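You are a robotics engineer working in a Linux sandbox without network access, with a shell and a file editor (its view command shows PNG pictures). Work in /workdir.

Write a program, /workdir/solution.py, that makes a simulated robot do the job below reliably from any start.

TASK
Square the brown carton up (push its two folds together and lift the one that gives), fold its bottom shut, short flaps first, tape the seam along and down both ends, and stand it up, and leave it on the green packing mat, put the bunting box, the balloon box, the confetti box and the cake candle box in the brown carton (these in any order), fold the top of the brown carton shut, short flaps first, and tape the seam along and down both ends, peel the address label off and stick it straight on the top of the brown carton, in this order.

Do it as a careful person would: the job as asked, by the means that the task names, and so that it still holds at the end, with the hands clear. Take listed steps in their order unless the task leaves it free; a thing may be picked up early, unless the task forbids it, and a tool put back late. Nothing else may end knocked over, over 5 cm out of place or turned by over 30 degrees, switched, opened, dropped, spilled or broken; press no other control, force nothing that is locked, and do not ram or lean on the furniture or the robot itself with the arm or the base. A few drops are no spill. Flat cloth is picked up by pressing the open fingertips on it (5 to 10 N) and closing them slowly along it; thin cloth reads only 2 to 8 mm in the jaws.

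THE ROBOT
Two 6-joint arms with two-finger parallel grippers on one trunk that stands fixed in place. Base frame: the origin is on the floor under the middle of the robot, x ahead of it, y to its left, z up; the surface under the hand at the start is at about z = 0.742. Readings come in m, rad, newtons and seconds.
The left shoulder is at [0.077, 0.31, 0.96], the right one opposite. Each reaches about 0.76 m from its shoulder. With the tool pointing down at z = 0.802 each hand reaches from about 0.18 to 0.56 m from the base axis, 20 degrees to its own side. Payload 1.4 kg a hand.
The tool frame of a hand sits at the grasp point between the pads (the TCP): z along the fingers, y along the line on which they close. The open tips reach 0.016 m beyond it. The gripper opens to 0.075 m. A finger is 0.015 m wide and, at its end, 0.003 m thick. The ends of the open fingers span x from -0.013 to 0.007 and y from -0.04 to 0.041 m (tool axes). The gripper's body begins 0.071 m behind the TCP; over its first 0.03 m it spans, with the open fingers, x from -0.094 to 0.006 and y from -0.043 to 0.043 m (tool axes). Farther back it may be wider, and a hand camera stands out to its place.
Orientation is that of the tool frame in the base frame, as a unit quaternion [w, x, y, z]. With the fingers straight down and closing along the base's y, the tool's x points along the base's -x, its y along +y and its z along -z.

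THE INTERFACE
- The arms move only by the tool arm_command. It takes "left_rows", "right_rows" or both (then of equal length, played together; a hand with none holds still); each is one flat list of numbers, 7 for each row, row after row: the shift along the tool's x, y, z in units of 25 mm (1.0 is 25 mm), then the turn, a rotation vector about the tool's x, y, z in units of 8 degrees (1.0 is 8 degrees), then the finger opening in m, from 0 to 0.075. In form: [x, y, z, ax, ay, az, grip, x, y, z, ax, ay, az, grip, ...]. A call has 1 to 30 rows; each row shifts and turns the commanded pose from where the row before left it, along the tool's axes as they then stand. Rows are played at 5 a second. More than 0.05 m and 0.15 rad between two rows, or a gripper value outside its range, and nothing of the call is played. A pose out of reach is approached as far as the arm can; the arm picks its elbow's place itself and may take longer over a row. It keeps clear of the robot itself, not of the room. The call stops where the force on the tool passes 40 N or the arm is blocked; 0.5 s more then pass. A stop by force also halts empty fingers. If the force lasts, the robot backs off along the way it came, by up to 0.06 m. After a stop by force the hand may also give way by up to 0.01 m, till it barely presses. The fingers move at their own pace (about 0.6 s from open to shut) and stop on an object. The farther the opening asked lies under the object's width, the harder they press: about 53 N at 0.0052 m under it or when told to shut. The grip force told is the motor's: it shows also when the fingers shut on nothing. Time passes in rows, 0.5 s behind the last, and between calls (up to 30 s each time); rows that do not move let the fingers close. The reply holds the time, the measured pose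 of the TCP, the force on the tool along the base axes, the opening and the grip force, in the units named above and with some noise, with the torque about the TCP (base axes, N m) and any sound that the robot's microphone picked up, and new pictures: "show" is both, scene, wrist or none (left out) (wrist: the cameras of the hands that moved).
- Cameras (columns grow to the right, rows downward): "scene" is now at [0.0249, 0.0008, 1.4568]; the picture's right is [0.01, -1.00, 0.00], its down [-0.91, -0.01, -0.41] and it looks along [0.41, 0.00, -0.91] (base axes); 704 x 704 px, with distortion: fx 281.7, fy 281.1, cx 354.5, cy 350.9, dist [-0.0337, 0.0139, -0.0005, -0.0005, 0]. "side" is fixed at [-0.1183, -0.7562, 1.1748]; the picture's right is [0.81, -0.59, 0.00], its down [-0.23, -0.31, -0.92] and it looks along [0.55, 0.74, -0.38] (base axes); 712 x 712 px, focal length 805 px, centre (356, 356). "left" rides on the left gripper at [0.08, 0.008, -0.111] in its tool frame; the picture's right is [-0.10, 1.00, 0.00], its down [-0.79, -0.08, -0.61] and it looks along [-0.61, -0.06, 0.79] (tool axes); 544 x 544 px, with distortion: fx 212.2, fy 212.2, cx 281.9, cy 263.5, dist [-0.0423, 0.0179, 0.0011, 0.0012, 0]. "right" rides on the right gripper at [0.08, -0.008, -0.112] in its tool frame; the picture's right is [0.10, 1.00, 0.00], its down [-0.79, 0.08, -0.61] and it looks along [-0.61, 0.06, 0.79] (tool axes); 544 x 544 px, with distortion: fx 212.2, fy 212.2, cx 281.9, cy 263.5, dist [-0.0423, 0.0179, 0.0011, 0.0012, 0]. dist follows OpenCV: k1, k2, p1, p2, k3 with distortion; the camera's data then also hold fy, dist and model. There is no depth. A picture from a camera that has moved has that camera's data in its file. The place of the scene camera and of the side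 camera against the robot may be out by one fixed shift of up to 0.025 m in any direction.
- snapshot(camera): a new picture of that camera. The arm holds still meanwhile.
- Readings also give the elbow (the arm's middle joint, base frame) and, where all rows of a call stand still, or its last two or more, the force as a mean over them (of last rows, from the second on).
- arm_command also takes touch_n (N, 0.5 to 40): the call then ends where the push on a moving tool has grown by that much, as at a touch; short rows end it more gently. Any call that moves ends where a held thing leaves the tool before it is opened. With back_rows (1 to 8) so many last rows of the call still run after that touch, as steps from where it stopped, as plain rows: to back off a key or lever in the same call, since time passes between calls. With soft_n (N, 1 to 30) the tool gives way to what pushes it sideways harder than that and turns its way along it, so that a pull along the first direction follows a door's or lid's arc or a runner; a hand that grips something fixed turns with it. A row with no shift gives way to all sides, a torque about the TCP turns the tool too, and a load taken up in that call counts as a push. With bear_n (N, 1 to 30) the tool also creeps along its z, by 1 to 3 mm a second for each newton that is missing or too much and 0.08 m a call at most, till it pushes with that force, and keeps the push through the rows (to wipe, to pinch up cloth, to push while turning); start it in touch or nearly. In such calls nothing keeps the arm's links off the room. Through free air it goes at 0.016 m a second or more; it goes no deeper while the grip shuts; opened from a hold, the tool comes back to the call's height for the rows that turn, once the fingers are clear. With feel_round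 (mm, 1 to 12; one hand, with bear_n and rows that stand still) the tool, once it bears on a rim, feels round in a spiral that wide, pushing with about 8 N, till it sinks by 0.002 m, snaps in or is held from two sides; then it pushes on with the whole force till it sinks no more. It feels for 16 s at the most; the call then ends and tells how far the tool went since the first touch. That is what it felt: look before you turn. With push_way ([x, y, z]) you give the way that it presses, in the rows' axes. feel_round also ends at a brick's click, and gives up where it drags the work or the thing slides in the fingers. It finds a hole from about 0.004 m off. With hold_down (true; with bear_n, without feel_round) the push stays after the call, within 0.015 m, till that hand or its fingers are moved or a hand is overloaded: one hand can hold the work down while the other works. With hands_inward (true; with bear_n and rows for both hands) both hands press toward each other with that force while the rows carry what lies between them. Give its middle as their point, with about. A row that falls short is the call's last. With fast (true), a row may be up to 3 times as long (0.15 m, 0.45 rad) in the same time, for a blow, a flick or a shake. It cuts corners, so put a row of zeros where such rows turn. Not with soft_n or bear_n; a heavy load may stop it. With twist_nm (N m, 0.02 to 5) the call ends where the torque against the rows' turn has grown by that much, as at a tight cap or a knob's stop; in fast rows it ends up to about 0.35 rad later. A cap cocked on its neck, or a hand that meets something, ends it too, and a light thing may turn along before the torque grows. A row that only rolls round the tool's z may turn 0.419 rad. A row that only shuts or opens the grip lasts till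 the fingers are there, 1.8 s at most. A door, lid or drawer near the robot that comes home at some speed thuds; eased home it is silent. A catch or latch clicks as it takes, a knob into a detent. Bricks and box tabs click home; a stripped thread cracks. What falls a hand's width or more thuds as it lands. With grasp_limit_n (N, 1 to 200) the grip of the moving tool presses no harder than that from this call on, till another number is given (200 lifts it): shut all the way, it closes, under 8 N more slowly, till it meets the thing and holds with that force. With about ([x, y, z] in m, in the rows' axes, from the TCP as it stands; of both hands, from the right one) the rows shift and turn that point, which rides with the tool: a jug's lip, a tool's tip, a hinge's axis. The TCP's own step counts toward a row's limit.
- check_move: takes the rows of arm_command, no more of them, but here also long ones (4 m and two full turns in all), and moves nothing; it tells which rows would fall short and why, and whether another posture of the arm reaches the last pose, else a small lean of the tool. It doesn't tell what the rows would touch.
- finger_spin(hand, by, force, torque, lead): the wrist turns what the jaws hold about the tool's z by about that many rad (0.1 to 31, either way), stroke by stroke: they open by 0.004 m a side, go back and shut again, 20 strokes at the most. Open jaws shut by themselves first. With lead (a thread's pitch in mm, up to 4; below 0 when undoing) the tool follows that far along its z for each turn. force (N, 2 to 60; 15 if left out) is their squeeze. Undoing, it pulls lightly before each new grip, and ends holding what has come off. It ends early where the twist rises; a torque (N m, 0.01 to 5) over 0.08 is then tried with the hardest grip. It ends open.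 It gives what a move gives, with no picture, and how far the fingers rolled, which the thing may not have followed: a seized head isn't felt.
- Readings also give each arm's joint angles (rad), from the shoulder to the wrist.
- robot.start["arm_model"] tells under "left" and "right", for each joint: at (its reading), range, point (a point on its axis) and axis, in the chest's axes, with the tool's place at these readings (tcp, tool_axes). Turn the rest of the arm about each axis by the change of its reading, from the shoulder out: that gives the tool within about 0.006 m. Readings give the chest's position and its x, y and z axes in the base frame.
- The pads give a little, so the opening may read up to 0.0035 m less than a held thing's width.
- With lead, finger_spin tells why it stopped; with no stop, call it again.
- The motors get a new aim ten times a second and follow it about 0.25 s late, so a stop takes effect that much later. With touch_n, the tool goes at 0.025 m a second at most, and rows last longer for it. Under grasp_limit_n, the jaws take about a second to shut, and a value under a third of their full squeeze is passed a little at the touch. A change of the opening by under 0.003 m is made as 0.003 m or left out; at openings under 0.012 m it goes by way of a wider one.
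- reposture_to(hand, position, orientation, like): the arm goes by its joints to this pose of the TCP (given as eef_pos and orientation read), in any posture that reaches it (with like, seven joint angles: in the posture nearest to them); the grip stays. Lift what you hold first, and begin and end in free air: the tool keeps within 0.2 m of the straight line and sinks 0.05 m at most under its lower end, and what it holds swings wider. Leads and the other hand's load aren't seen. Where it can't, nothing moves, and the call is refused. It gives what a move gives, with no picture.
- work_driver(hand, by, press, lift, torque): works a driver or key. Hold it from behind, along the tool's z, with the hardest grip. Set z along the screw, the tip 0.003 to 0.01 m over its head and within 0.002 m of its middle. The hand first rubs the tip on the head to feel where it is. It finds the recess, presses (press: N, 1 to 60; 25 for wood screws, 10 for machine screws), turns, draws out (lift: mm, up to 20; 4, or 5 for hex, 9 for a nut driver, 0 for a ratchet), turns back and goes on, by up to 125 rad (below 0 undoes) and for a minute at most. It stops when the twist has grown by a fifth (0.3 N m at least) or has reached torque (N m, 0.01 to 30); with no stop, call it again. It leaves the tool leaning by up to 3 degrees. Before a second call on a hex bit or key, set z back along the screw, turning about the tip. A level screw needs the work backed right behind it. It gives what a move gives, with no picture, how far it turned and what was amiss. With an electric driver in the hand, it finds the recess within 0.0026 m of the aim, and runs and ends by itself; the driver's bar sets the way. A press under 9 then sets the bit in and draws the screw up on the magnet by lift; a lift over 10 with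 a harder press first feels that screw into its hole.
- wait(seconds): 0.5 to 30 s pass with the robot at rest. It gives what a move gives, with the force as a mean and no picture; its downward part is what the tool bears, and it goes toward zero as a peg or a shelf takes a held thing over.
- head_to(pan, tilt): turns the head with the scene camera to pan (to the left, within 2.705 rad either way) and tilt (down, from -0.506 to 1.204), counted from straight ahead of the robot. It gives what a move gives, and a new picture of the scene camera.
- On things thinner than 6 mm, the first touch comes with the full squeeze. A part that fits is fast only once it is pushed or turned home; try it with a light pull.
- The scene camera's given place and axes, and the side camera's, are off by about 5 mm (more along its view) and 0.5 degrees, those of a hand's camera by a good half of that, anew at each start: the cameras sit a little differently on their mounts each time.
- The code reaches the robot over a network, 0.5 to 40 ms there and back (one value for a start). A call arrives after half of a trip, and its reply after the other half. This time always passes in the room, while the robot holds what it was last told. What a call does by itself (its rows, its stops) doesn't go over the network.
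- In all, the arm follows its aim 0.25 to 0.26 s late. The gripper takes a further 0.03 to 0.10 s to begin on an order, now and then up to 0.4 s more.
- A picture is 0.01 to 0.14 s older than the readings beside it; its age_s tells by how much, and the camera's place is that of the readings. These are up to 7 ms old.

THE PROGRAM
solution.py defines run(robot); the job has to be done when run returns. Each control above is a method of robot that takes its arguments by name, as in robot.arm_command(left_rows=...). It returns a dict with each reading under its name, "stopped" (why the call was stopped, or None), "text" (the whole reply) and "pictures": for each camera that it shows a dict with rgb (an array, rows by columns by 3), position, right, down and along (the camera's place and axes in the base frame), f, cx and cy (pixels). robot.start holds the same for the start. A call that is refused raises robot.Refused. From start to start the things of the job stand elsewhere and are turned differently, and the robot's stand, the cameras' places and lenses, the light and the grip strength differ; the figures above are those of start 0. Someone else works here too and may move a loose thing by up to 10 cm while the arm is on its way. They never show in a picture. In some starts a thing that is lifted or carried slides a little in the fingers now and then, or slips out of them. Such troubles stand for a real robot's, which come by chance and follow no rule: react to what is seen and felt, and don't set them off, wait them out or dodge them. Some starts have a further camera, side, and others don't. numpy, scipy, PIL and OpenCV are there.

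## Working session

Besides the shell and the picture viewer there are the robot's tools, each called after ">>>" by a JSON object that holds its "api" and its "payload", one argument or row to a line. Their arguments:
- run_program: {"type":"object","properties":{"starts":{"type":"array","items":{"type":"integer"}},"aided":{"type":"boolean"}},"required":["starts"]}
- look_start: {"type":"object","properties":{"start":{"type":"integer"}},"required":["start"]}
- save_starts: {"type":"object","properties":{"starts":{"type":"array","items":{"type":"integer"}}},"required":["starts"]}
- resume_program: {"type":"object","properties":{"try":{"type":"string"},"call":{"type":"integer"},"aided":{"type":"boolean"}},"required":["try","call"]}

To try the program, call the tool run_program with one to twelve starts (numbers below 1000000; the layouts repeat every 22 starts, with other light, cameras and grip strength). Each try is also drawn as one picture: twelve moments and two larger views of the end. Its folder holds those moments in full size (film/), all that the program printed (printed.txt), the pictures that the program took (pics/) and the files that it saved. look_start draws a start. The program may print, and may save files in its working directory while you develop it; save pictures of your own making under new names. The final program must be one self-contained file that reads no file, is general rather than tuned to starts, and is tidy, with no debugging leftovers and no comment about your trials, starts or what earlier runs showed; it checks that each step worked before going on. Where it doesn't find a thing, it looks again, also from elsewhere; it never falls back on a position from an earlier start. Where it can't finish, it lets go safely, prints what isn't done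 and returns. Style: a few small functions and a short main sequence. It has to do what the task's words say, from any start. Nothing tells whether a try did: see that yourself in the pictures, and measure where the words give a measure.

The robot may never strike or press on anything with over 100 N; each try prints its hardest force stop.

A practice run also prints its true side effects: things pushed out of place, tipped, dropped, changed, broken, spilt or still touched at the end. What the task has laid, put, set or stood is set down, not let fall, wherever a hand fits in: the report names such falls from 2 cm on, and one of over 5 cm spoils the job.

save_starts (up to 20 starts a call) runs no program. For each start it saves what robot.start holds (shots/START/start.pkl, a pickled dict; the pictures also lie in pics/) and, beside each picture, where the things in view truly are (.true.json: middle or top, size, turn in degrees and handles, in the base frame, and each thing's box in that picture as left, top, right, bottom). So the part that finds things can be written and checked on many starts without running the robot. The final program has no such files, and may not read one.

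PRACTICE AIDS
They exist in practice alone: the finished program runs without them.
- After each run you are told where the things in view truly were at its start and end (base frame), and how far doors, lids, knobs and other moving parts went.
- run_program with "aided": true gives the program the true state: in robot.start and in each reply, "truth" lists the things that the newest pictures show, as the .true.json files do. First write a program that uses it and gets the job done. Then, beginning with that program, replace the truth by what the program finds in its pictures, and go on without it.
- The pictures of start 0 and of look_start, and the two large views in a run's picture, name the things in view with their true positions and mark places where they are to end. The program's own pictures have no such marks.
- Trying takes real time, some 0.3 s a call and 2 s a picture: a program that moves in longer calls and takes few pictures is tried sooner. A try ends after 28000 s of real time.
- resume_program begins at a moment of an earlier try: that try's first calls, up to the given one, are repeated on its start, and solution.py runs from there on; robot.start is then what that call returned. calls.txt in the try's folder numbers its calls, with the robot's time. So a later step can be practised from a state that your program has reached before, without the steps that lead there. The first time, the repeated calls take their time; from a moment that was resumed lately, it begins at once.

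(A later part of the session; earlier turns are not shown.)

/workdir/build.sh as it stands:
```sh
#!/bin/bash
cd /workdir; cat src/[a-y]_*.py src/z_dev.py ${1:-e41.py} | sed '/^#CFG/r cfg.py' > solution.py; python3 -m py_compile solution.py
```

```bash
cd /workdir; cat src/m_job.py; cat src/z_dev.py; cat e41.py
```

```text
# ---------------------------------------------------------------- the job
# Each stage looks at the carton as last seen, does the one step that is due and returns the carton as it should then be.
# When nothing is left to do, it returns None.

def gun_rest(rig):
    """Where the gun lies between its uses, so that the right hand can take it for taping."""
    return lying_gun(V(np.clip(rig.mat[0] - 0.025, 0.47, 0.53), min(-0.38, rig.mat[1] - 0.33), TABLE_TOP + 0.025), -85 * DEG)


def gun_at(rig, goal, within, turn):
    gun = thing(rig, "gun")
    return np.linalg.norm(gun.p - goal.p) < within and abs(wrap(bearing(gun.R[:, 0]) - bearing(goal.R[:, 0]))) < turn


def thing(rig, name):
    views = other_views(rig)
    while name not in rig.things:
        view = next(views, None)
        if view is None:
            raise Failed(f"the {name} doesn't show")
        follow_things(rig, view)
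    return rig.things[name]


def hand_for(rig, name):
    return rig.left if thing(rig, name).p[1] > rig.mat[1] else rig.right


def make_room(rig, carton):
    """Move the boxes out of the way of the carton and the gun."""
    low, high = min(rig.mat[1] - 0.31, -0.26), max(rig.mat[1] + 0.25, 0.24)
    reserved = [Block(V(0.5, (low + high) / 2, TABLE_TOP), np.eye(3), V(0.4, (high - low) / 2, 0.04)), gun_rest(rig)]
    for name in sorted(set(BOXES) - set(rig.stowed), key=lambda name: -abs(thing(rig, name).p[1])):
        if not lies_well(rig, hand_for(rig, name), name, rig.things[name], reserved):
            return set_aside(rig, carton, hand_for(rig, name), name, reserved)
    return None


def square_up(rig, carton):
    if carton.skew > 68 * DEG:
        return None
    if carton.flaps["back", BOTTOM] > (-26 if rig.troubled and carton.skew < 20 * DEG else -15) * DEG:
        return raise_flap(rig, carton)
    y, angle = (0.075, 88 * DEG) if carton.skew < 23 * DEG else (-0.02, 143 * DEG)
    goal = carton.but(p=V(np.clip(rig.mat[0] - 0.04, 0.48, 0.52), rig.mat[1] + y, carton.p[2]), R=LYING)
    if carton.like(goal, 0.012, 4 * DEG):
        return fold_walls(rig, carton, angle)
    turn = rotvec(LYING @ carton.R.T)
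    return shift(rig, carton, goal if np.linalg.norm(turn) < 55 * DEG else goal.placed(goal.middle, rot(turn / 2) @ carton.R))


def closing_place(rig, carton, end):
    """The carton standing with this end up, where both hands and the gun reach all round it."""
    if end == BOTTOM:
        x = np.clip(rig.mat[0] - 0.11, 0.465, 0.475)
        middle = V(x, -0.055 - (x - 0.465), MAT_TOP + TALL / 2 + FLAP)
    else:
        x = np.clip(rig.mat[0] - 0.052, 0.46, 0.495)
        middle = V(x, np.clip(rig.mat[1] - 0.092, -0.05, 0.008 - 1.3 * max(x - 0.47, 0)), MAT_TOP + (TALL + BOARD) / 2)
    R = standing(105 * DEG, BOTTOM) if end == BOTTOM else rot(15 * DEG * Z) @ rot(np.pi * Y) @ standing(90 * DEG, BOTTOM)
    return carton.but(skew=90 * DEG).placed(middle, R).but(skew=carton.skew)


def splayed(carton):
    return max(carton.flaps[name, carton.upper] for name in (carton.near, carton.far)) < -7 * DEG


def close(rig, carton, end):
    """Fold this end shut, short flaps first, and tape it."""
    if carton.shut(end):
        if (rig.whole_strip or rig.strips[end] >= len(AIMS)) and shows_tape(head_view(rig), carton):
            return None
        return carton.folded(carton.near, 55 * DEG).folded(carton.far, 55 * DEG)
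    if not gun_at(rig, gun_rest(rig), 0.02, 8 * DEG):
        return move_gun(rig, carton, gun_rest(rig))
    goal = closing_place(rig, carton, end)
    if abs(carton.R[2, 1]) < 0.5:
        return upend(rig, carton, goal)
    if rig.troubled and carton.flaps[carton.facing(carton.seam), end] < 15 * DEG and not splayed(carton):
        return spread(rig, carton)
    if not carton.like(goal, 0.007 if rig.troubled else 0.018):
        return slide(rig, carton, goal)
    for name, least, fold in ((carton.facing(-carton.seam), 50, fold_right), (carton.facing(carton.seam), 50, fold_left), (carton.near, 25, tuck)):
        if carton.flaps[name, end] < least * DEG:
            return fold(rig, carton)
    carton = fold_long(rig, carton)
    park(rig, rig.right, carton)
    rig.strips[end], rig.whole_strip = rig.strips[end] + 1, False
    return tape(rig, see(rig, carton, carton), AIMS[(rig.strips[end] - 1) % len(AIMS)])


def loading_place(rig, carton):
    return carton.placed(V(np.clip(rig.mat[0] - 0.07, 0.445, 0.472), 0, MAT_TOP + (TALL + BOARD) / 2), rot(np.pi * Y) @ standing(90 * DEG, BOTTOM))


def stand_up(rig, carton):
    if carton.R[2, 1] > 0.5:
        return None
    if carton.R[2, 1] > -0.5:
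        return upend(rig, carton, loading_place(rig, carton))
    return lay_over(rig, carton, carton.placed(V(*carton.middle[:2] + (0.04, 0.03), MAT_TOP + WIDE / 2 + BOARD),
                                               rot(np.pi / 2 * Y) @ standing(90 * DEG, BOTTOM)))


def fill(rig, carton):
    """Each hand lays its two boxes in the carton's other half, the first in the far row."""
    waiting = [name for name in BOXES if name not in rig.stowed]
    if not waiting:
        return None
    if not carton.like(loading_place(rig, carton), 0.007 if rig.troubled else 0.015, 5 * DEG):
        return slide(rig, carton, loading_place(rig, carton))
    if not rig.stowed and not splayed(carton):
        return spread(rig, carton)
    hand = hand_for(rig, waiting[0])
    if rig.troubled and (moved := make_room(rig, carton)):
        return moved
    return stow(rig, carton, hand, waiting[0], 1 if len(waiting) % 2 == 0 else -1)


def label(rig, carton):
    view, waiting = head_view(rig), label_on(thing(rig, "feeder"))
    if shows_label(view, label_spot(carton)):
        return None
    if not shows_label(view, waiting):
        raise Failed("the label doesn't show")
    return put_label(rig, carton, waiting)


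def put_gun_back(rig, carton):
    return None if gun_at(rig, rig.gun_home, 0.02, 10 * DEG) else move_gun(rig, carton, rig.gun_home)


STAGES = {"making room": (make_room, 9),
          "squaring the carton up": (square_up, 14),
          "closing and taping its bottom": (lambda rig, carton: close(rig, carton, BOTTOM), 14),
          "standing it up on the mat": (stand_up, 5),
          "putting the boxes in": (fill, 14),
          "closing and taping its top": (lambda rig, carton: close(rig, carton, TOP), 13),
          "sticking the label on": (label, 4),
          "putting the gun back": (put_gun_back, 4)}


def work(rig, stage, steps):
    """Do the stage step by step, looking after each what has come of it."""
    for _ in range(steps):
        step_log(rig, stage)  # DEV
        before = rig.carton
        try:
            expected, rig.troubled = stage(rig, before), False
        except Failed as trouble:
            print(f"{trouble}: looking again")
            say('!! trouble', trouble, [f.name for f in traceback.extract_tb(trouble.__traceback__)][1:])  # DEV
            expected, rig.troubled = rig.carton, True
            withdraw(rig, expected)
        if expected is None:
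            return
        for hand in rig.hands:
            park(rig, hand, expected)
        see(rig, expected, before)
    raise Failed("too many tries")


def run(robot):
    rig, undone = Rig(robot), list(STAGES)
    try:
        survey(rig)
        while undone:
            work(rig, *STAGES[undone[0]])
            del undone[0]
    except Failed as trouble:
        print(f"Stopped, because {trouble}. Not done: {'; '.join(undone)}.")
        if rig.carton:
            withdraw(rig, rig.carton)


# ================================================================ dev harness
import pickle, os, sys, json, traceback, time
np.set_printoptions(precision=3, suppress=True, linewidth=170)
LOG = open('log.txt', 'w'); DRY = False; HOOK = None
def say(*a):
    LOG.write(" ".join(map(str,a))+"\n"); LOG.flush()
TRACE=open('trace.txt','w')
def trace(n,name,k,r):
    fs=[f.name for f in traceback.extract_stack()[:-2] if f.name not in ('g','call','play','move','work','experiment','run','<lambda>','<module>') and 'solution' in f.filename][-3:]
    out='%d %.0fs %s %s'%(n,r.get('clock',0),'/'.join(fs),name if name!='arm_command' else 'rows%d'%(len(k.get('left_rows') or k.get('right_rows'))//7))
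    if name=='snapshot': out+=' '+k['camera']
    for h in ('left','right'):
        if h+'_rows' in k and 'RIG' in globals():
            hand=getattr(RIG,h); hand.read(r); p,R=hand.pose
            out+=' | %s tip %s f %s o %.4f'%(h[0].upper(),((p+R[:,2]*TIP)*1000).round().astype(int),hand.force.round().astype(int),hand.opening)
    if 'right_rows' in k and RIG.right.weight>1 and RIG.carton:
        c=RIG.carton; b=RIG.right.body(RIG.right.pose); d=b[-4:-2,:3].mean(0)-c.top; n=b[-17,:3]-b[-13,:3]
        out+=' roller s %.0f x %.0f z %.0f rise %.0f tq %.2f'%(d@c.seam*1000,d@cross(c.seam,Z)*1000,d[2]*1000,np.arctan2(n[2],n@c.seam)/DEG,RIG.right.torque@cross(c.seam,Z)); a=unit(b[-3,:3]-b[-4,:3]); a*=np.sign(a[0]); out+=' tilt %.1f yaw %.1f'%(np.arcsin(a[2])/DEG,np.arcsin(a@c.seam)/DEG)
    out+=' '+' '.join(l for l in r.get('text','').split('\n') if l.startswith('heard'))
    TRACE.write(out+'\n'); TRACE.flush()
class Counted:
    def __init__(s, robot, n=0): s.r = robot; s.Refused = getattr(robot,'Refused',ValueError); s.n = n; s.start = robot.start; s.truth = {}; s.note(robot.start)
    def note(s, r):
        s.now = {t['name']: t for t in r.get('truth', [])}
        s.truth.update(s.now)
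    def __getattr__(s, name):
        f = getattr(s.r, name)
        def g(**k):
            r = f(**k); s.n += 1; s.note(r)
            trace(s.n,name,k,r)
            if r.get('stopped'): say('   [%d] stop:' % s.n, str(r['stopped'])[:150])
            for line in r.get('text', '').split('\n'):
                if not line.startswith(('heard: rip','left_', 'right_', 'clock', 'chest', 'head', 'left joints', 'right joints', 'stopped in', 'stops so', 'taken')) and line: say('   [%d] text:' % s.n, line[:200])
            return r
        return g
class Packer(pickle.Pickler):
    def persistent_id(s,o):
        return (type(o).__name__,o.__dict__) if globals().get(type(o).__name__) is type(o) and hasattr(o,'__dict__') else None
class Unpacker(pickle.Unpickler):
    def persistent_load(s,k):
        o=globals()[k[0]].__new__(globals()[k[0]]); o.__dict__.update(k[1]); return o
def checkpoint(rig, name, **state):
    robot, reply = rig.robot, rig.reply; rig.robot = rig.reply = None
    f=open(f'cp_{name}.pkl', 'wb'); Packer(f,4).dump(dict(n=robot.n, truth=robot.truth, rig={k: v for k, v in rig.__dict__.items() if k not in ('left', 'right', 'hands')}, hands=[h.__dict__ for h in rig.hands], state=state)); f.close()
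    rig.robot, rig.reply = robot, reply; say('== cp', name, 'call', robot.n)
def restore(robot, path):
    d = Unpacker(open(path, 'rb')).load(); c = Counted(robot, d['n']); c.truth = {**d['truth'], **c.truth}
    rig = Rig.__new__(Rig); rig.things={}; rig.__dict__.update(d['rig']); rig.robot, rig.reply = c, robot.start
    rig.hands = [Hand.__new__(Hand) for _ in range(2)]
    for h, s in zip(rig.hands, d['hands']): h.trim=np.zeros(3); h.astray=False; h.hold(); h.__dict__.update(s)
    rig.left, rig.right = rig.hands
    globals()['RIG'] = rig
    return rig, d['state']
TELL=True
def tell(rig, tag='', cams=None, names=None, T=None):
    if cams is None and not TELL: return
    T = dict(T or {})
    if cams is None: cams=('side','scene') if rig.side else ('scene',)
    for c in cams:
        rig.call('snapshot', camera=c); T.update(rig.robot.now)
    out = []
    for n, t in T.items():
        if 'now' in t: out.append(n[13:].replace(' flap', '').replace('bottom', 'B').replace('top', 'T') + '=%.0f' % t['now'])
        elif n in (names or ('brown carton',)): out.append('%s %s y%s t%s' % (n, t.get('centre'), t.get('yaw'), t.get('tilt')))
    out = [o.replace('brown carton','C').replace('front ','f').replace('back ','b').replace('left ','l').replace('right ','r') for o in out if not o.endswith(('=0','=-0')) and not o.startswith('back wall')]
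    say('[%d]' % rig.robot.n, *([tag, 'L', rig.left.pose[0], rig.left.force.round(0), 'R', rig.right.pose[0], rig.right.force.round(0)] if tag else []), ' '.join(sorted(out)))
    return T
def run(robot):
    try: experiment(robot)
    except KeyboardInterrupt: say('enough')
    except Exception: say(traceback.format_exc()); _print('EXC')
def tip(p,Rm,g=0.0): return (p-Rm[:,2]*TIP,Rm,g)
def flat(T):
    c=T['brown carton']; C=V(*c['centre'][:2],0.742); a=c['yaw']*DEG; u=V(np.cos(a),np.sin(a),0); return C,u,np.cross(Z,u)
def stiff(rig,h):
    q0=joints_for(h.side,*h.aim)[0]; q1=joints_for(h.side,*h.reading)[0]; p,_,P,A=chain(h.side,q1); J=np.vstack([np.cross(A,p-P).T,A.T])
    say('     ',h.side,'dq',q1-q0,'tau',(J.T@np.r_[h.force,rig.reply[h.side+'_wrist_torque']]).round(2))
def chk(h,pose,tag=''):
    b=balls(h.side,pose[:2],pose[2] if len(pose)>2 else 0); say('   chk',tag,h.side,'room %.2f plinth %.3f table %.3f'%(h.room(pose[:2]),PLINTH.clearance(b),TABLE.clearance(b[4:])))
def fresh(robot):
    rig=Rig(Counted(robot)); globals()['RIG']=rig; return rig
def low(p,Rm,g=0.075):
    "pose that puts the lower finger's tip at p"
    up=Rm[:,1]*np.sign(Rm[2,1]); return (p-Rm[:,2]*TIP+up*(g/2+0.0015),Rm,g)
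def campose(at, target, up):
    "tool pose that puts the hand camera at `at`, with `target` in the free upper part of the picture; `up`: where tool x points"
    d=unit(target-at); R=frame(d,up)@rot(Y*12*DEG); return at-R@CAMERA,R
def merit(h,pose,blocks=()):
    b=balls(h.side,pose[:2],pose[2] if len(pose)>2 else 0)
    return min(h.room(pose[:2])*0.1,PLINTH.clearance(b),TABLE.clearance(b[4:]),*[k.clearance(b) for k in blocks])
def bestview(h,at,target,other=None,blocks=()):
    d=unit(target-at); e=unit(np.cross(d,V(0.3,0.2,1))); out=[]
    ob=balls(other.side,other.pose,other.opening) if other else None
    for a in np.arange(0,360,15)*DEG:
        for t in (-5,0,5):
            R=frame(d,rot(d*a)@e)@rot(Y*t*DEG); pose=(at-R@CAMERA,R,0.075); m=merit(h,pose,blocks)
            if other:
                b=balls(h.side,pose[:2],0.075); m=min(m,(np.linalg.norm(b[:,None,:3]-ob[None,:,:3],axis=2)-b[:,None,3]-ob[None,:,3]).min())
            out.append((m,pose))
    m,pose=max(out,key=lambda o:o[0]); say('   view merit %.3f'%m,pose[0]); return pose if m>0.005 else None
def truth_blocks(T,gun=None):
    out=[]
    for n,t in T.items():
        if n.endswith(' box') or n in ('label feeder','red tape gun'): out.append(Block(t['centre'],rot(Z*t['yaw']*DEG),V(*t['size'])/2))
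    if gun and 'red tape gun' not in T: out.append(Block(V(gun[0],gun[1],0.769),rot(Z*gun[2]*DEG),V(0.307,0.125,0.058)/2))
    return out
def angles(T): return {n[13:].replace(' flap','').replace('bottom','B').replace('top','T'):t['now'] for n,t in T.items() if 'now' in t}
def true_carton(rig,guess=None,cams=('side','scene'),tag='see',T=None):
    if DRY: return guess
    T=tell(rig,tag,cams,None,T); old=rig.robot.truth; c=guess.but() if guess else None
    if c is None:
        C,u,v=flat(old); c=Carton(C+BOARD*Z,np.column_stack([u,v,Z]))
    for n,t in T.items():
        w=n.split()
        if 'now' not in t: continue
        if w[3]=='wall': c.skew=(180-t['now'] if w[2]=='back' else t['now'])*DEG
        else: c.flaps[w[2],1 if w[3]=='top' else -1]=t['now']*DEG
    def res(x):
        k=c.but(p=c.p+x[:3],R=rot(x[3:])@c.R); out=[]
        for n,t in T.items():
            w=n.split()
            if n=='brown carton': out+=[*(k.wall('front').p-t['centre'])]
            elif 'now' in t: out+=[*((k.wall(w[2]) if w[3]=='wall' else k.flap(w[2],1 if w[3]=='top' else -1)).p-t['centre'])]
        return np.r_[out,x*1e-4]
    f=least_squares(res,np.zeros(6)); x=f.x
    if abs(f.fun).max()>0.002: say('   true_carton misfit %.4f'%abs(f.fun).max())
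    return c.but(p=c.p+x[:3],R=rot(x[3:])@c.R)
def flatten(c):
    "the same carton with its axes snapped to the level"
    k=np.argmax(abs(c.R[2])); n=c.R[:,k]*np.sign(c.R[2,k]); ax=np.cross(n,Z)
    return c.placed(c.middle,rot(ax)@c.R)
def why(hand,path,blocks,other=None):
    out=[]
    for n,pose in enumerate(path):
        q,r=joints_for(hand.side,*pose[:2]); m=np.minimum(q-LOW,HIGH-q); out.append((0.15*r if r>=0.03 else r-1,n,'reach' if r<m.min()-1e-9 else 'J%d'%(m.argmin()+1)))
        if r<0.03: continue
        b=hand.body(pose)
        for k,blk,bb,e in [('plinth',PLINTH,b,0),('table',TABLE,b[10:],0.004)]+[('blk%d'%i,x,b,0) for i,x in enumerate(blocks)]:
            cl=[blk.clearance(x[None]) for x in bb]; out.append((min(cl)+e,n,'%s/ball%d'%(k,np.argmin(cl)+len(b)-len(bb))))
        if other is not None: out.append((apart(b,other[min(n,len(other)-1)]),n,'other'))
    seen=set(); res=[]
    for v,n,k in sorted(out):
        if k.split('/')[0] not in seen and len(res)<3 and v<0.03: seen.add(k.split('/')[0]); res.append('%s@%d %.3f'%(k,n,v))
    return ', '.join(res)

_play=Rig.play; CHUNK=0; GUNTRUTH=0
def play(rig,tracks,**o):
    n=max(len(t) for t in tracks.values())
    if not CHUNK or rig.right.weight<1 or rig.right not in tracks or rig.stage!='tape' or np.linalg.norm((rig.right.body(rig.right.pose)[-3,:3]-rig.carton.top)*(1,1,2))>0.21: return _play(rig,tracks,**o)
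    for k in range(0,n,CHUNK):
        _play(rig,{h:t[k:k+CHUNK] for h,t in tracks.items() if t[k:k+CHUNK]},**o)
        if GUNTRUTH:
            rig.call('snapshot',camera='scene'); t=rig.robot.now.get('red tape gun')
            if t: TRACE.write('   true gun %s\n'%{k:v for k,v in t.items() if k not in ('name','box','size')})
Rig.play=play
_move=Rig.move; STEP=0
def move(rig,paths,**o):
    n=max(len(p) for p in paths.values())
    if not STEP or n<8 or DRY: return _move(rig,paths,**o)
    for k in range(0,n,STEP):
        r=_move(rig,{h:p[k:k+STEP] for h,p in paths.items() if p[k:k+STEP]},**o); tell(rig,'step%d'%k)
        if r: return r
Rig.move=move
RESUME=[]; UNTIL=99; STEPS=999
#CFG
SEES=[]; WRIST=[]; _print=print
def print(*a): say('PRINT',*a)
def errs(a,b):
    k=loose_flaps(b)
    return 'd %s yaw %.1f skew %.1f flaps %s'%(((a.middle-b.middle)*1000).round().astype(int),rotvec(a.R@b.R.T)[2]/DEG,(a.skew-b.skew)/DEG,[round((a.flaps[f]-b.flaps[f])/DEG) for f in k])
def pack(shot): return {**shot,'rgb':cv2.imencode('.png',shot['rgb'])[1]}
def seen_log(rig,view,votes,guess,before,fit):
    shot=rig.reply['pictures']['scene']; T=dict(rig.robot.now); m=misfit(view,votes,fit)
    if not T:
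        if rig.side: rig.call('snapshot',camera='side')
        say('[%d] fit'%rig.robot.n,fit.middle,'%.0f'%(bearing(fit.seam)/DEG),'skew %.0f'%(fit.skew/DEG),[round(fit.flaps[f]/DEG) for f in loose_flaps(fit)],'misfit %.3f'%m,'| guess',errs(guess,fit)); return
    true=flatten(true_carton(rig,fit,('side',) if rig.side else (),'',T)); true=true.but(p=true.p+rig.off)
    SEES.append(dict(stage=rig.stage,n=rig.robot.n,shot=pack(shot),err=rig.head_error,balls=np.vstack([h.body(h.pose) for h in rig.hands]),guess=vars(guess),true=vars(true),before=vars(before or guess),
        drawings=rig.drawings,mat=rig.mat,things={k:(b.p,b.R,b.half) for k,b in rig.things.items()},T=T,off=rig.off))
    say('     guess',errs(guess,true),'| fit',errs(fit,true),'misfit %.3f'%m)
def wrist_log(rig,hand,name,share):
    t=rig.robot.truth.get('red tape gun' if name=='gun' else name); b=rig.things[name]
    say('   wrist',name,'%.2f'%share,t and name in rig.robot.now and ((b.p-rig.off-t['centre'])*1000).round())
def gun_log(rig,c,aside):
    if not rig.robot.truth: return
    rig.call('snapshot',camera='scene'); T=dict(rig.robot.now)
    if rig.side: rig.call('snapshot',camera='side'); T.update(rig.robot.now)
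    t=T.get('red tape gun'); k=rig.robot.truth['brown carton']
    if not t: return
    aw=level(k['yaw']*DEG+np.pi/2)[:2]; aw*=np.sign(aw[0]); mid=V(*k['centre'][:2]); mid=mid+0.07675*aw*np.sign((c.middle[:2]-mid)@aw)
    a,b=(t['centre'][:2]-mid)@aw,(t['handles'][0][:2]-mid)@aw; x=(roller_of(rig.right)-c.top)@cross(c.seam,Z)
    say('   gun: aim %.0f read %.0f true centre %.0f handle %.0f roller~%.0f f %.0f'%(aside*1000,x*1000,a*1000,b*1000,(a+1.4*(a-b))*1000,rig.right.force[2]+4))
def step_log(rig,stage):
    global STEPS
    rig.count+=1; checkpoint(rig,'%02d'%rig.count,k=rig.k); STEPS-=1
    if STEPS<0: raise KeyboardInterrupt
def spy(name):
    f=globals()[name]
    def g(rig,*a,**k):
        say('>',name,*[x for x in a if isinstance(x,str)]); rig.stage=name; return f(rig,*a,**k)
    globals()[name]=g
for n in 'set_aside raise_flap shift fold_walls move_gun upend slide spread fold_right fold_left tuck fold_long tape lay_over stow put_label'.split(): spy(n)
def experiment(robot):
    if RESUME and robot.start['clock']>0:
        def clock(path):
            d,f=os.path.split(path); n=Unpacker(open(path,'rb')).load()['n']; return [float(l.split()[1]) for l in open(d+'/calls.txt') if l.split()[0]==str(n)][0]
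        path=min(RESUME,key=lambda p:abs(clock(p)-robot.start['clock'])); say('resume',path)
        rig,st=restore(robot,path)
        vars(rig).setdefault('heard',set()); vars(rig).setdefault('strips',{BOTTOM:0,TOP:0}); vars(rig).setdefault('whole_strip',True)
        if 'also_brown' in vars(rig): rig.drawings=on_board(head_view(rig).cam,cv2.erode(vars(rig).pop('also_brown').astype(np.uint8),np.ones((3,3)))>0,rig.things['board'])
        k0=st['k']; rig.count-=1
    else:
        rig=fresh(robot); rig.side='side' in robot.start['pictures']; survey(rig); k0=0; T=rig.robot.truth; rig.off=np.zeros(3); rig.count=-1
        if T: rig.off=(rig.mat-T['green packing mat']['top'])*(1,1,0); say('frame off',rig.off,'side',rig.side)
    try:
        for rig.k,(what,(stage,n)) in list(enumerate(STAGES.items()))[k0:UNTIL]: work(rig,stage,n)
        say('DONE'); _print('DONE')
    finally: pickle.dump(SEES,open('sees.pkl','wb'))
```

```bash
cd /workdir; ./build.sh; ./dry.py 7 -a 2>&1 | tail -5
```

```text
  File "solution.py", line 2233, in experiment
  File "solution.py", line 2001, in work
Failed: too many tries
```

>>> {"api": "run_program", "payload": {
  "starts": [0,1,2,3,4,5,6,7],
  "aided": true
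}}

```text
start 0: the program ran to its end; ended at 920 s after 471 calls; force stops 0; side effects: none; picture: runs/085_start0/film.png
truly, at the start (base frame, m): brown carton middle [0.422, -0.05, 0.744], turned -65.0 degrees; green packing mat top [0.435, -0.05, 0.742], turned -90.0 degrees; bunting box middle [0.388, 0.4, 0.755], turned 133.0 degrees; brown carton inside top [0.382, -0.069, 0.82], turned -65.0 degrees; balloon box middle [0.3, -0.303, 0.759], turned 137.0 degrees; confetti box middle [0.323, -0.421, 0.757], turned 43.0 degrees; cake candle box middle [0.39, 0.204, 0.751], turned -85.0 degrees; address label middle [0.647, 0.21, 0.816], turned -52.0 degrees; brown carton back bottom flap middle [0.405, -0.223, 0.753], turned to 0.0 degrees (shut 90.0, open 0.0); brown carton right bottom flap middle [0.421, -0.249, 0.746], turned to -0.0 degrees (shut 90.0, open 0.0); brown carton front bottom flap middle [0.342, -0.087, 0.744], turned to 0.0 degrees (shut 90.0, open 0.0); brown carton left bottom flap middle [0.333, -0.059, 0.75], turned to 0.0 degrees (shut 90.0, open 0.0); brown carton back wall middle [0.486, -0.186, 0.753], turned to 178.0 degrees (shut 90.0, open 0.0); brown carton right wall middle [0.498, -0.213, 0.746], turned to 2.0 degrees (shut 90.0, open 0.0); brown carton left wall middle [0.41, -0.023, 0.75], turned to 2.0 degrees (shut 90.0, open 0.0); brown carton back top flap middle [0.566, -0.148, 0.753], turned to 0.0 degrees (shut 90.0, open 0.0)
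truly, at the end (base frame, m): brown carton middle [0.526, 0.006, 0.794], turned -90.0 degrees; green packing mat top [0.435, -0.05, 0.742], turned -90.0 degrees; bunting box middle [0.388, 0.4, 0.755], turned 133.0 degrees; brown carton inside top [0.45, 0.006, 0.75], turned -90.0 degrees; balloon box middle [0.304, -0.524, 0.758], turned 90.0 degrees; confetti box middle [0.323, -0.421, 0.757], turned 43.0 degrees; cake candle box middle [0.384, 0.277, 0.751], turned -90.0 degrees; address label middle [0.647, 0.21, 0.816], turned -52.0 degrees; red tape gun middle [0.49, -0.431, 0.769], turned -84.0 degrees
truly, parts that move: brown carton back bottom flap turns from 90 (shut) to 0 (open) degrees: 0 at the start, -71 to 90.3 on the way, 90.1 at the end; brown carton right bottom flap turns from 90 (shut) to 0 (open) degrees: -0 at the start, -0.1 to 127.5 on the way, 89.8 at the end; brown carton front bottom flap turns from 90 (shut) to 0 (open) degrees: 0 at the start, -1.5 to 90.3 on the way, 90.2 at the end; brown carton left bottom flap turns from 90 (shut) to 0 (open) degrees: 0 at the start, 0 to 130.8 on the way, 89.8 at the end; brown carton back wall turns from 90 (shut) to 0 (open) degrees: 178 at the start, 45 to 178 on the way, 92.6 at the end; brown carton right wall turns from 90 (shut) to 0 (open) degrees: 2 at the start, 2 to 135 on the way, 87.4 at the end; brown carton left wall turns from 90 (shut) to 0 (open) degrees: 2 at the start, 2 to 88.2 on the way, 87.4 at the end; brown carton back top flap turns from 90 (shut) to 0 (open) degrees: 0 at the start, 0 to 17.6 on the way, 5.3 at the end
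EXC

start 1: the program ran to its end; ended at 859 s after 427 calls; force stops 0; side effects: none; picture: runs/085_start1/film.png
truly, at the start (base frame, m): brown carton middle [0.467, 0.039, 0.744], turned -58.0 degrees; green packing mat top [0.485, 0.0, 0.742], turned -90.0 degrees; bunting box middle [0.349, 0.441, 0.755], turned -11.0 degrees; brown carton inside top [0.429, 0.015, 0.82], turned -58.0 degrees; balloon box middle [0.385, -0.303, 0.758], turned 75.0 degrees; confetti box middle [0.4, -0.411, 0.757], turned 112.0 degrees; cake candle box middle [0.435, 0.296, 0.751], turned -22.0 degrees; address label middle [0.622, 0.313, 0.816], turned -90.0 degrees; brown carton front bottom flap middle [0.392, -0.008, 0.744], turned to 0.0 degrees (shut 90.0, open 0.0); brown carton back bottom flap middle [0.471, -0.136, 0.753], turned to 0.0 degrees (shut 90.0, open 0.0); brown carton left bottom flap middle [0.379, 0.019, 0.75], turned to 0.0 degrees (shut 90.0, open 0.0); brown carton left wall middle [0.451, 0.064, 0.75], turned to 2.0 degrees (shut 90.0, open 0.0); brown carton left top flap middle [0.523, 0.109, 0.75], turned to 0.0 degrees (shut 90.0, open 0.0); brown carton back wall middle [0.546, -0.089, 0.753], turned to 178.0 degrees (shut 90.0, open 0.0); brown carton front top flap middle [0.542, 0.086, 0.744], turned to 0.0 degrees (shut 90.0, open 0.0); brown carton back top flap middle [0.622, -0.042, 0.753], turned to 0.0 degrees (shut 90.0, open 0.0)
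truly, at the end (base frame, m): brown carton middle [0.531, 0.005, 0.794], turned -90.0 degrees; bunting box middle [0.349, 0.441, 0.755], turned -11.0 degrees; balloon box middle [0.371, -0.528, 0.758], turned 89.0 degrees; confetti box middle [0.4, -0.411, 0.757], turned 112.0 degrees; cake candle box middle [0.432, 0.301, 0.751], turned -90.0 degrees; address label middle [0.622, 0.313, 0.816], turned -90.0 degrees; red tape gun middle [0.496, -0.426, 0.769], turned -85.0 degrees
truly, parts that move: brown carton front bottom flap turns from 90 (shut) to 0 (open) degrees: 0 at the start, -1.5 to 90.3 on the way, 90.1 at the end; brown carton back bottom flap turns from 90 (shut) to 0 (open) degrees: 0 at the start, -68.1 to 90.3 on the way, 90.1 at the end; brown carton left bottom flap turns from 90 (shut) to 0 (open) degrees: 0 at the start, 0 to 127.5 on the way, 89.8 at the end; brown carton left wall turns from 90 (shut) to 0 (open) degrees: 2 at the start, 2 to 135 on the way, 87.4 at the end; brown carton left top flap turns from 90 (shut) to 0 (open) degrees: 0 at the start, -0.1 to 3.1 on the way, 1.5 at the end; brown carton back wall turns from 90 (shut) to 0 (open) degrees: 178 at the start, 45 to 178 on the way, 92.6 at the end; brown carton front top flap turns from 90 (shut) to 0 (open) degrees: 0 at the start, -18.5 to 3 on the way, -3.6 at the end; brown carton back top flap turns from 90 (shut) to 0 (open) degrees: 0 at the start, -3.7 to 2.4 on the way, -1.3 at the end
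EXC

start 2: the program ran to its end; ended at 807 s after 396 calls; force stops 0; side effects: none; picture: runs/085_start2/film.png
truly, at the start (base frame, m): brown carton middle [0.521, 0.045, 0.744], turned -110.0 degrees; green packing mat top [0.485, 0.0, 0.742], turned -90.0 degrees; bunting box middle [0.385, 0.276, 0.755], turned -79.0 degrees; brown carton inside top [0.48, 0.061, 0.82], turned -110.0 degrees; balloon box middle [0.341, -0.3, 0.758], turned 180.0 degrees; confetti box middle [0.34, -0.44, 0.757], turned 169.0 degrees; cake candle box middle [0.539, 0.306, 0.751], turned 71.0 degrees; address label middle [0.678, 0.318, 0.816], turned -56.0 degrees; brown carton left bottom flap middle [0.452, 0.103, 0.75], turned to 0.0 degrees (shut 90.0, open 0.0); brown carton front bottom flap middle [0.438, 0.076, 0.744], turned to 0.0 degrees (shut 90.0, open 0.0); brown carton back bottom flap middle [0.386, -0.064, 0.753], turned to 0.0 degrees (shut 90.0, open 0.0); brown carton right bottom flap middle [0.379, -0.094, 0.746], turned to -0.0 degrees (shut 90.0, open 0.0); brown carton left wall middle [0.532, 0.073, 0.75], turned to 2.0 degrees (shut 90.0, open 0.0); brown carton back wall middle [0.469, -0.095, 0.753], turned to 178.0 degrees (shut 90.0, open 0.0); brown carton left top flap middle [0.612, 0.044, 0.75], turned to 0.0 degrees (shut 90.0, open 0.0); brown carton front top flap middle [0.605, 0.014, 0.744], turned to 0.0 degrees (shut 90.0, open 0.0)
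truly, at the end (base frame, m): brown carton middle [0.403, -0.07, 0.868], turned -75.0 degrees; green packing mat top [0.485, 0.0, 0.742], turned -90.0 degrees; bunting box middle [0.396, 0.301, 0.755], turned -90.0 degrees; brown carton inside top [0.477, -0.051, 0.913], turned -75.0 degrees; balloon box middle [0.352, -0.549, 0.758], turned -89.0 degrees; confetti box middle [0.34, -0.44, 0.757], turned 169.0 degrees; cake candle box middle [0.539, 0.306, 0.751], turned 71.0 degrees; address label middle [0.678, 0.318, 0.816], turned -56.0 degrees; red tape gun middle [0.493, -0.421, 0.769], turned -84.0 degrees
truly, parts that move: brown carton left bottom flap turns from 90 (shut) to 0 (open) degrees: 0 at the start, 0 to 0.1 on the way, 0.1 at the end; brown carton front bottom flap turns from 90 (shut) to 0 (open) degrees: 0 at the start, -3.1 to 4.6 on the way, 1.3 at the end; brown carton back bottom flap turns from 90 (shut) to 0 (open) degrees: 0 at the start, -64.4 to 0 on the way, -30.7 at the end; brown carton right bottom flap turns from 90 (shut) to 0 (open) degrees: -0 at the start, -0 to 83.9 on the way, 44.4 at the end; brown carton left wall turns from 90 (shut) to 0 (open) degrees: 2 at the start, 2 to 86.5 on the way, 81.1 at the end; brown carton back wall turns from 90 (shut) to 0 (open) degrees: 178 at the start, 45 to 178 on the way, 98.9 at the end; brown carton left top flap turns from 90 (shut) to 0 (open) degrees: 0 at the start, -0.1 to 0 on the way, -0.1 at the end; brown carton front top flap turns from 90 (shut) to 0 (open) degrees: 0 at the start, -1.7 to 1.9 on the way, -0.7 at the end
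EXC

start 3: the program ran to its end; ended at 886 s after 440 calls; force stops 0; side effects: none; picture: runs/085_start3/film.png
truly, at the start (base frame, m): brown carton middle [0.448, 0.086, 0.744], turned -63.0 degrees; green packing mat top [0.435, 0.1, 0.742], turned -90.0 degrees; bunting box middle [0.426, 0.36, 0.756], turned -153.0 degrees; brown carton inside top [0.408, 0.066, 0.82], turned -63.0 degrees; balloon box middle [0.351, -0.224, 0.758], turned 168.0 degrees; confetti box middle [0.337, -0.373, 0.757], turned -120.0 degrees; cake candle box middle [0.457, 0.517, 0.751], turned -14.0 degrees; address label middle [0.562, 0.404, 0.816], turned -77.0 degrees; brown carton left bottom flap middle [0.358, 0.075, 0.75], turned to 0.0 degrees (shut 90.0, open 0.0); brown carton left wall middle [0.434, 0.113, 0.75], turned to 2.0 degrees (shut 90.0, open 0.0); brown carton front bottom flap middle [0.368, 0.046, 0.744], turned to 0.0 degrees (shut 90.0, open 0.0); brown carton left top flap middle [0.51, 0.151, 0.75], turned to 0.0 degrees (shut 90.0, open 0.0); brown carton front top flap middle [0.527, 0.125, 0.744], turned to 0.0 degrees (shut 90.0, open 0.0); label feeder middle [0.588, 0.41, 0.777], turned -77.0 degrees; brown carton right bottom flap middle [0.452, -0.113, 0.746], turned to -0.0 degrees (shut 90.0, open 0.0); brown carton back bottom flap middle [0.435, -0.088, 0.753], turned to 0.0 degrees (shut 90.0, open 0.0)
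truly, at the end (base frame, m): brown carton middle [0.519, 0.007, 0.794], turned -90.0 degrees; green packing mat top [0.435, 0.1, 0.742], turned -90.0 degrees; bunting box middle [0.423, 0.4, 0.755], turned -91.0 degrees; balloon box middle [0.307, -0.476, 0.758], turned 46.0 degrees; confetti box middle [0.337, -0.373, 0.757], turned -120.0 degrees; cake candle box middle [0.457, 0.517, 0.751], turned -14.0 degrees; address label middle [0.562, 0.404, 0.816], turned -77.0 degrees; red tape gun middle [0.488, -0.422, 0.769], turned -85.0 degrees
truly, parts that move: brown carton left bottom flap turns from 90 (shut) to 0 (open) degrees: 0 at the start, 0 to 131.1 on the way, 89.8 at the end; brown carton left wall turns from 90 (shut) to 0 (open) degrees: 2 at the start, 2 to 87.6 on the way, 87.4 at the end; brown carton front bottom flap turns from 90 (shut) to 0 (open) degrees: 0 at the start, -1.1 to 90.3 on the way, 90.1 at the end; brown carton left top flap turns from 90 (shut) to 0 (open) degrees: 0 at the start, -0.1 to 3.3 on the way, 1.4 at the end; brown carton front top flap turns from 90 (shut) to 0 (open) degrees: 0 at the start, -17 to 3.2 on the way, -1.5 at the end; brown carton right bottom flap turns from 90 (shut) to 0 (open) degrees: -0 at the start, -0.1 to 124.1 on the way, 89.8 at the end; brown carton back bottom flap turns from 90 (shut) to 0 (open) degrees: 0 at the start, -71.3 to 90.3 on the way, 90.1 at the end; brown carton back wall turns from 90 (shut) to 0 (open) degrees: 178 at the start, 45 to 178 on the way, 92.6 at the end
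EXC

start 4: the program ran to its end; ended at 685 s after 303 calls; force stops 0; side effects: none; picture: runs/085_start4/film.png
truly, at the start (base frame, m): brown carton middle [0.532, 0.177, 0.744], turned -97.0 degrees; green packing mat top [0.585, 0.1, 0.742], turned -90.0 degrees; bunting box middle [0.55, 0.484, 0.755], turned 19.0 degrees; brown carton inside top [0.487, 0.183, 0.82], turned -97.0 degrees; balloon box middle [0.475, -0.213, 0.758], turned -8.0 degrees; confetti box middle [0.5, -0.325, 0.757], turned 167.0 degrees; cake candle box middle [0.6, 0.356, 0.751], turned -72.0 degrees; address label middle [0.778, 0.402, 0.816], turned -127.0 degrees; brown carton left bottom flap middle [0.451, 0.218, 0.75], turned to 0.0 degrees (shut 90.0, open 0.0); brown carton right bottom flap middle [0.425, 0.009, 0.746], turned to -0.0 degrees (shut 90.0, open 0.0); brown carton back bottom flap middle [0.425, 0.04, 0.753], turned to 0.0 degrees (shut 90.0, open 0.0); brown carton front bottom flap middle [0.444, 0.188, 0.744], turned to 0.0 degrees (shut 90.0, open 0.0); brown carton back wall middle [0.513, 0.029, 0.753], turned to 178.0 degrees (shut 90.0, open 0.0); brown carton left wall middle [0.535, 0.207, 0.75], turned to 2.0 degrees (shut 90.0, open 0.0); brown carton back top flap middle [0.601, 0.018, 0.753], turned to 0.0 degrees (shut 90.0, open 0.0); brown carton left top flap middle [0.62, 0.197, 0.75], turned to 0.0 degrees (shut 90.0, open 0.0)
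truly, at the end (base frame, m): brown carton middle [0.525, -0.274, 0.866], turned -2.0 degrees; green packing mat top [0.585, 0.1, 0.742], turned -90.0 degrees; bunting box middle [0.556, 0.498, 0.755], turned 91.0 degrees; brown carton inside top [0.528, -0.198, 0.912], turned -2.0 degrees; balloon box middle [0.45, -0.453, 0.758], turned 90.0 degrees; confetti box middle [0.457, -0.351, 0.757], turned 92.0 degrees; cake candle box middle [0.592, 0.4, 0.751], turned -90.0 degrees; address label middle [0.778, 0.402, 0.816], turned -127.0 degrees; brown carton left bottom flap middle [0.424, -0.194, 0.952], turned to 1.5 degrees (shut 90.0, open 0.0); brown carton front bottom flap middle [0.525, -0.276, 0.955], turned to -1.4 degrees (shut 90.0, open 0.0); brown carton left wall middle [0.423, -0.193, 0.867], turned to 88.5 degrees (shut 90.0, open 0.0); red tape gun middle [0.553, -0.428, 0.769], turned -85.0 degrees; brown carton left top flap middle [0.423, -0.192, 0.783], turned to -0.1 degrees (shut 90.0, open 0.0)
truly, parts that move: brown carton left bottom flap turns from 90 (shut) to 0 (open) degrees: 0 at the start, 0 to 2.3 on the way, 1.5 at the end; brown carton right bottom flap turns from 90 (shut) to 0 (open) degrees: -0 at the start, -0 to -0 on the way, -0 at the end; brown carton back bottom flap turns from 90 (shut) to 0 (open) degrees: 0 at the start, -69.7 to 0 on the way, -33.2 at the end; brown carton front bottom flap turns from 90 (shut) to 0 (open) degrees: 0 at the start, -1.8 to 0.1 on the way, -1.4 at the end; brown carton back wall turns from 90 (shut) to 0 (open) degrees: 178 at the start, 45 to 178 on the way, 91.5 at the end; brown carton left wall turns from 90 (shut) to 0 (open) degrees: 2 at the start, 2 to 135 on the way, 88.5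 at the end; brown carton back top flap turns from 90 (shut) to 0 (open) degrees: 0 at the start, 0 to 0.1 on the way, 0.1 at the end; brown carton left top flap turns from 90 (shut) to 0 (open) degrees: 0 at the start, -0.1 to 0 on the way, -0.1 at the end
EXC

start 5: the program ran to its end; ended at 1020 s after 454 calls; force stops 0; side effects: none; picture: runs/085_start5/film.png
truly, at the start (base frame, m): brown carton middle [0.453, 0.031, 0.744], turned -68.0 degrees; green packing mat top [0.435, 0.0, 0.742], turned -90.0 degrees; bunting box middle [0.342, 0.328, 0.755], turned 148.0 degrees; brown carton inside top [0.411, 0.015, 0.82], turned -68.0 degrees; balloon box middle [0.311, -0.254, 0.759], turned -169.0 degrees; confetti box middle [0.35, -0.379, 0.757], turned -53.0 degrees; cake candle box middle [0.639, 0.142, 0.751], turned -88.0 degrees; address label middle [0.649, 0.306, 0.816], turned -86.0 degrees; brown carton front bottom flap middle [0.37, -0.002, 0.744], turned to 0.0 degrees (shut 90.0, open 0.0); brown carton left bottom flap middle [0.363, 0.028, 0.75], turned to 0.0 degrees (shut 90.0, open 0.0); brown carton left wall middle [0.442, 0.059, 0.75], turned to 2.0 degrees (shut 90.0, open 0.0); brown carton back bottom flap middle [0.426, -0.141, 0.753], turned to 0.0 degrees (shut 90.0, open 0.0); brown carton left top flap middle [0.521, 0.09, 0.75], turned to 0.0 degrees (shut 90.0, open 0.0); brown carton front top flap middle [0.535, 0.064, 0.744], turned to 0.0 degrees (shut 90.0, open 0.0); brown carton back wall middle [0.508, -0.108, 0.753], turned to 178.0 degrees (shut 90.0, open 0.0); brown carton back top flap middle [0.591, -0.075, 0.753], turned to 0.0 degrees (shut 90.0, open 0.0)
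truly, at the end (base frame, m): brown carton middle [0.533, 0.006, 0.794], turned -90.0 degrees; bunting box middle [0.342, 0.328, 0.755], turned 148.0 degrees; balloon box middle [0.302, -0.497, 0.758], turned -90.0 degrees; confetti box middle [0.35, -0.379, 0.757], turned -53.0 degrees; cake candle box middle [0.544, 0.326, 0.751], turned 0.0 degrees; address label middle [0.664, 0.308, 0.815], turned -84.0 degrees; red tape gun middle [0.49, -0.426, 0.769], turned -85.0 degrees
truly, parts that move: brown carton front bottom flap turns from 90 (shut) to 0 (open) degrees: 0 at the start, -1.6 to 90.3 on the way, 90.1 at the end; brown carton left bottom flap turns from 90 (shut) to 0 (open) degrees: 0 at the start, 0 to 128.8 on the way, 89.8 at the end; brown carton left wall turns from 90 (shut) to 0 (open) degrees: 2 at the start, 2 to 135 on the way, 87.4 at the end; brown carton back bottom flap turns from 90 (shut) to 0 (open) degrees: 0 at the start, -67.4 to 90.3 on the way, 90.1 at the end; brown carton left top flap turns from 90 (shut) to 0 (open) degrees: 0 at the start, -0.1 to 2.5 on the way, 1.4 at the end; brown carton front top flap turns from 90 (shut) to 0 (open) degrees: 0 at the start, -20.4 to 1.7 on the way, -4.9 at the end; brown carton back wall turns from 90 (shut) to 0 (open) degrees: 178 at the start, 45 to 178 on the way, 92.6 at the end; brown carton back top flap turns from 90 (shut) to 0 (open) degrees: 0 at the start, 0 to 19.7 on the way, 3.9 at the end
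EXC

start 6: the program ran to its end; ended at 898 s after 459 calls; force stops 0; side effects: none; picture: runs/085_start6/film.png
truly, at the start (base frame, m): brown carton middle [0.409, -0.059, 0.744], turned -82.0 degrees; green packing mat top [0.485, -0.05, 0.742], turned -90.0 degrees; bunting box middle [0.441, 0.351, 0.755], turned -131.0 degrees; brown carton inside top [0.365, -0.065, 0.82], turned -82.0 degrees; balloon box middle [0.422, -0.376, 0.758], turned -89.0 degrees; confetti box middle [0.402, -0.509, 0.757], turned 64.0 degrees; cake candle box middle [0.455, 0.225, 0.751], turned 33.0 degrees; address label middle [0.56, 0.289, 0.816], turned -100.0 degrees; brown carton back bottom flap middle [0.341, -0.219, 0.753], turned to 0.0 degrees (shut 90.0, open 0.0); brown carton back wall middle [0.429, -0.207, 0.753], turned to 178.0 degrees (shut 90.0, open 0.0); brown carton front bottom flap middle [0.321, -0.07, 0.744], turned to 0.0 degrees (shut 90.0, open 0.0); brown carton left bottom flap middle [0.321, -0.04, 0.75], turned to 0.0 degrees (shut 90.0, open 0.0); brown carton back top flap middle [0.517, -0.196, 0.753], turned to 0.0 degrees (shut 90.0, open 0.0); brown carton left wall middle [0.405, -0.029, 0.75], turned to 2.0 degrees (shut 90.0, open 0.0); brown carton front top flap middle [0.497, -0.047, 0.744], turned to 0.0 degrees (shut 90.0, open 0.0); brown carton left top flap middle [0.489, -0.018, 0.75], turned to 0.0 degrees (shut 90.0, open 0.0)
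truly, at the end (base frame, m): brown carton middle [0.528, -0.027, 0.794], turned -88.0 degrees; bunting box middle [0.441, 0.351, 0.755], turned -131.0 degrees; balloon box middle [0.372, -0.4, 0.758], turned -90.0 degrees; confetti box middle [0.378, -0.525, 0.757], turned 91.0 degrees; cake candle box middle [0.354, 0.272, 0.751], turned 89.0 degrees; address label middle [0.557, 0.29, 0.815], turned -100.0 degrees; red tape gun middle [0.479, -0.433, 0.769], turned -85.0 degrees
truly, parts that move: brown carton back bottom flap turns from 90 (shut) to 0 (open) degrees: 0 at the start, -68.8 to 90.3 on the way, 90.1 at the end; brown carton back wall turns from 90 (shut) to 0 (open) degrees: 178 at the start, 45 to 178 on the way, 91.8 at the end; brown carton front bottom flap turns from 90 (shut) to 0 (open) degrees: 0 at the start, -0.1 to 90.3 on the way, 90.1 at the end; brown carton left bottom flap turns from 90 (shut) to 0 (open) degrees: 0 at the start, 0 to 133.4 on the way, 89.9 at the end; brown carton back top flap turns from 90 (shut) to 0 (open) degrees: 0 at the start, -4.4 to 6.3 on the way, -1.3 at the end; brown carton left wall turns from 90 (shut) to 0 (open) degrees: 2 at the start, 2 to 90.1 on the way, 88.2 at the end; brown carton front top flap turns from 90 (shut) to 0 (open) degrees: 0 at the start, -19.5 to 3.6 on the way, -3.7 at the end; brown carton left top flap turns from 90 (shut) to 0 (open) degrees: 0 at the start, -0.1 to 3.9 on the way, 1.4 at the end
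EXC

start 7: the program ran to its end; ended at 604 s after 301 calls; force stops 0; side effects: none; picture: runs/085_start7/film.png
truly, at the start (base frame, m): brown carton middle [0.454, 0.11, 0.744], turned -88.0 degrees; green packing mat top [0.435, 0.05, 0.742], turned -90.0 degrees; bunting box middle [0.458, 0.515, 0.755], turned 44.0 degrees; brown carton inside top [0.41, 0.109, 0.82], turned -88.0 degrees; balloon box middle [0.323, -0.36, 0.758], turned -169.0 degrees; confetti box middle [0.325, -0.263, 0.757], turned -109.0 degrees; cake candle box middle [0.379, 0.318, 0.751], turned 25.0 degrees; address label middle [0.562, 0.345, 0.816], turned -98.0 degrees; brown carton back bottom flap middle [0.37, -0.042, 0.753], turned to 0.0 degrees (shut 90.0, open 0.0); brown carton left bottom flap middle [0.369, 0.138, 0.75], turned to 0.0 degrees (shut 90.0, open 0.0); brown carton right bottom flap middle [0.374, -0.072, 0.746], turned to -0.0 degrees (shut 90.0, open 0.0); brown carton front bottom flap middle [0.366, 0.107, 0.744], turned to 0.0 degrees (shut 90.0, open 0.0); brown carton left wall middle [0.454, 0.14, 0.75], turned to 2.0 degrees (shut 90.0, open 0.0); brown carton back wall middle [0.459, -0.04, 0.753], turned to 178.0 degrees (shut 90.0, open 0.0); brown carton left top flap middle [0.539, 0.142, 0.75], turned to 0.0 degrees (shut 90.0, open 0.0); label feeder middle [0.588, 0.341, 0.777], turned -98.0 degrees
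truly, at the end (base frame, m): brown carton middle [0.34, 0.029, 0.868], turned -134.0 degrees; green packing mat top [0.435, 0.05, 0.742], turned -90.0 degrees; bunting box middle [0.458, 0.515, 0.755], turned 44.0 degrees; brown carton inside top [0.395, -0.024, 0.913], turned -134.0 degrees; balloon box middle [0.323, -0.36, 0.758], turned -169.0 degrees; confetti box middle [0.326, -0.473, 0.757], turned -89.0 degrees; cake candle box middle [0.385, 0.347, 0.751], turned 90.0 degrees; address label middle [0.562, 0.345, 0.816], turned -98.0 degrees; red tape gun middle [0.476, -0.432, 0.769], turned -85.0 degrees; brown carton right wall middle [0.319, -0.103, 0.868], turned to 88.1 degrees (shut 90.0, open 0.0)
truly, parts that move: brown carton back bottom flap turns from 90 (shut) to 0 (open) degrees: 0 at the start, -69.4 to 90.3 on the way, 90.3 at the end; brown carton left bottom flap turns from 90 (shut) to 0 (open) degrees: 0 at the start, 0 to 134 on the way, 90 at the end; brown carton right bottom flap turns from 90 (shut) to 0 (open) degrees: -0 at the start, -0.1 to 127.9 on the way, 90 at the end; brown carton front bottom flap turns from 90 (shut) to 0 (open) degrees: 0 at the start, -1.5 to 90.3 on the way, 90.3 at the end; brown carton left wall turns from 90 (shut) to 0 (open) degrees: 2 at the start, 2 to 90.1 on the way, 88.1 at the end; brown carton back wall turns from 90 (shut) to 0 (open) degrees: 178 at the start, 45 to 178 on the way, 91.9 at the end; brown carton left top flap turns from 90 (shut) to 0 (open) degrees: 0 at the start, -0.1 to 0 on the way, -0.1 at the end; brown carton front top flap turns from 90 (shut) to 0 (open) degrees: 0 at the start, -0.1 to 3.2 on the way, 1.2 at the end
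EXC
```

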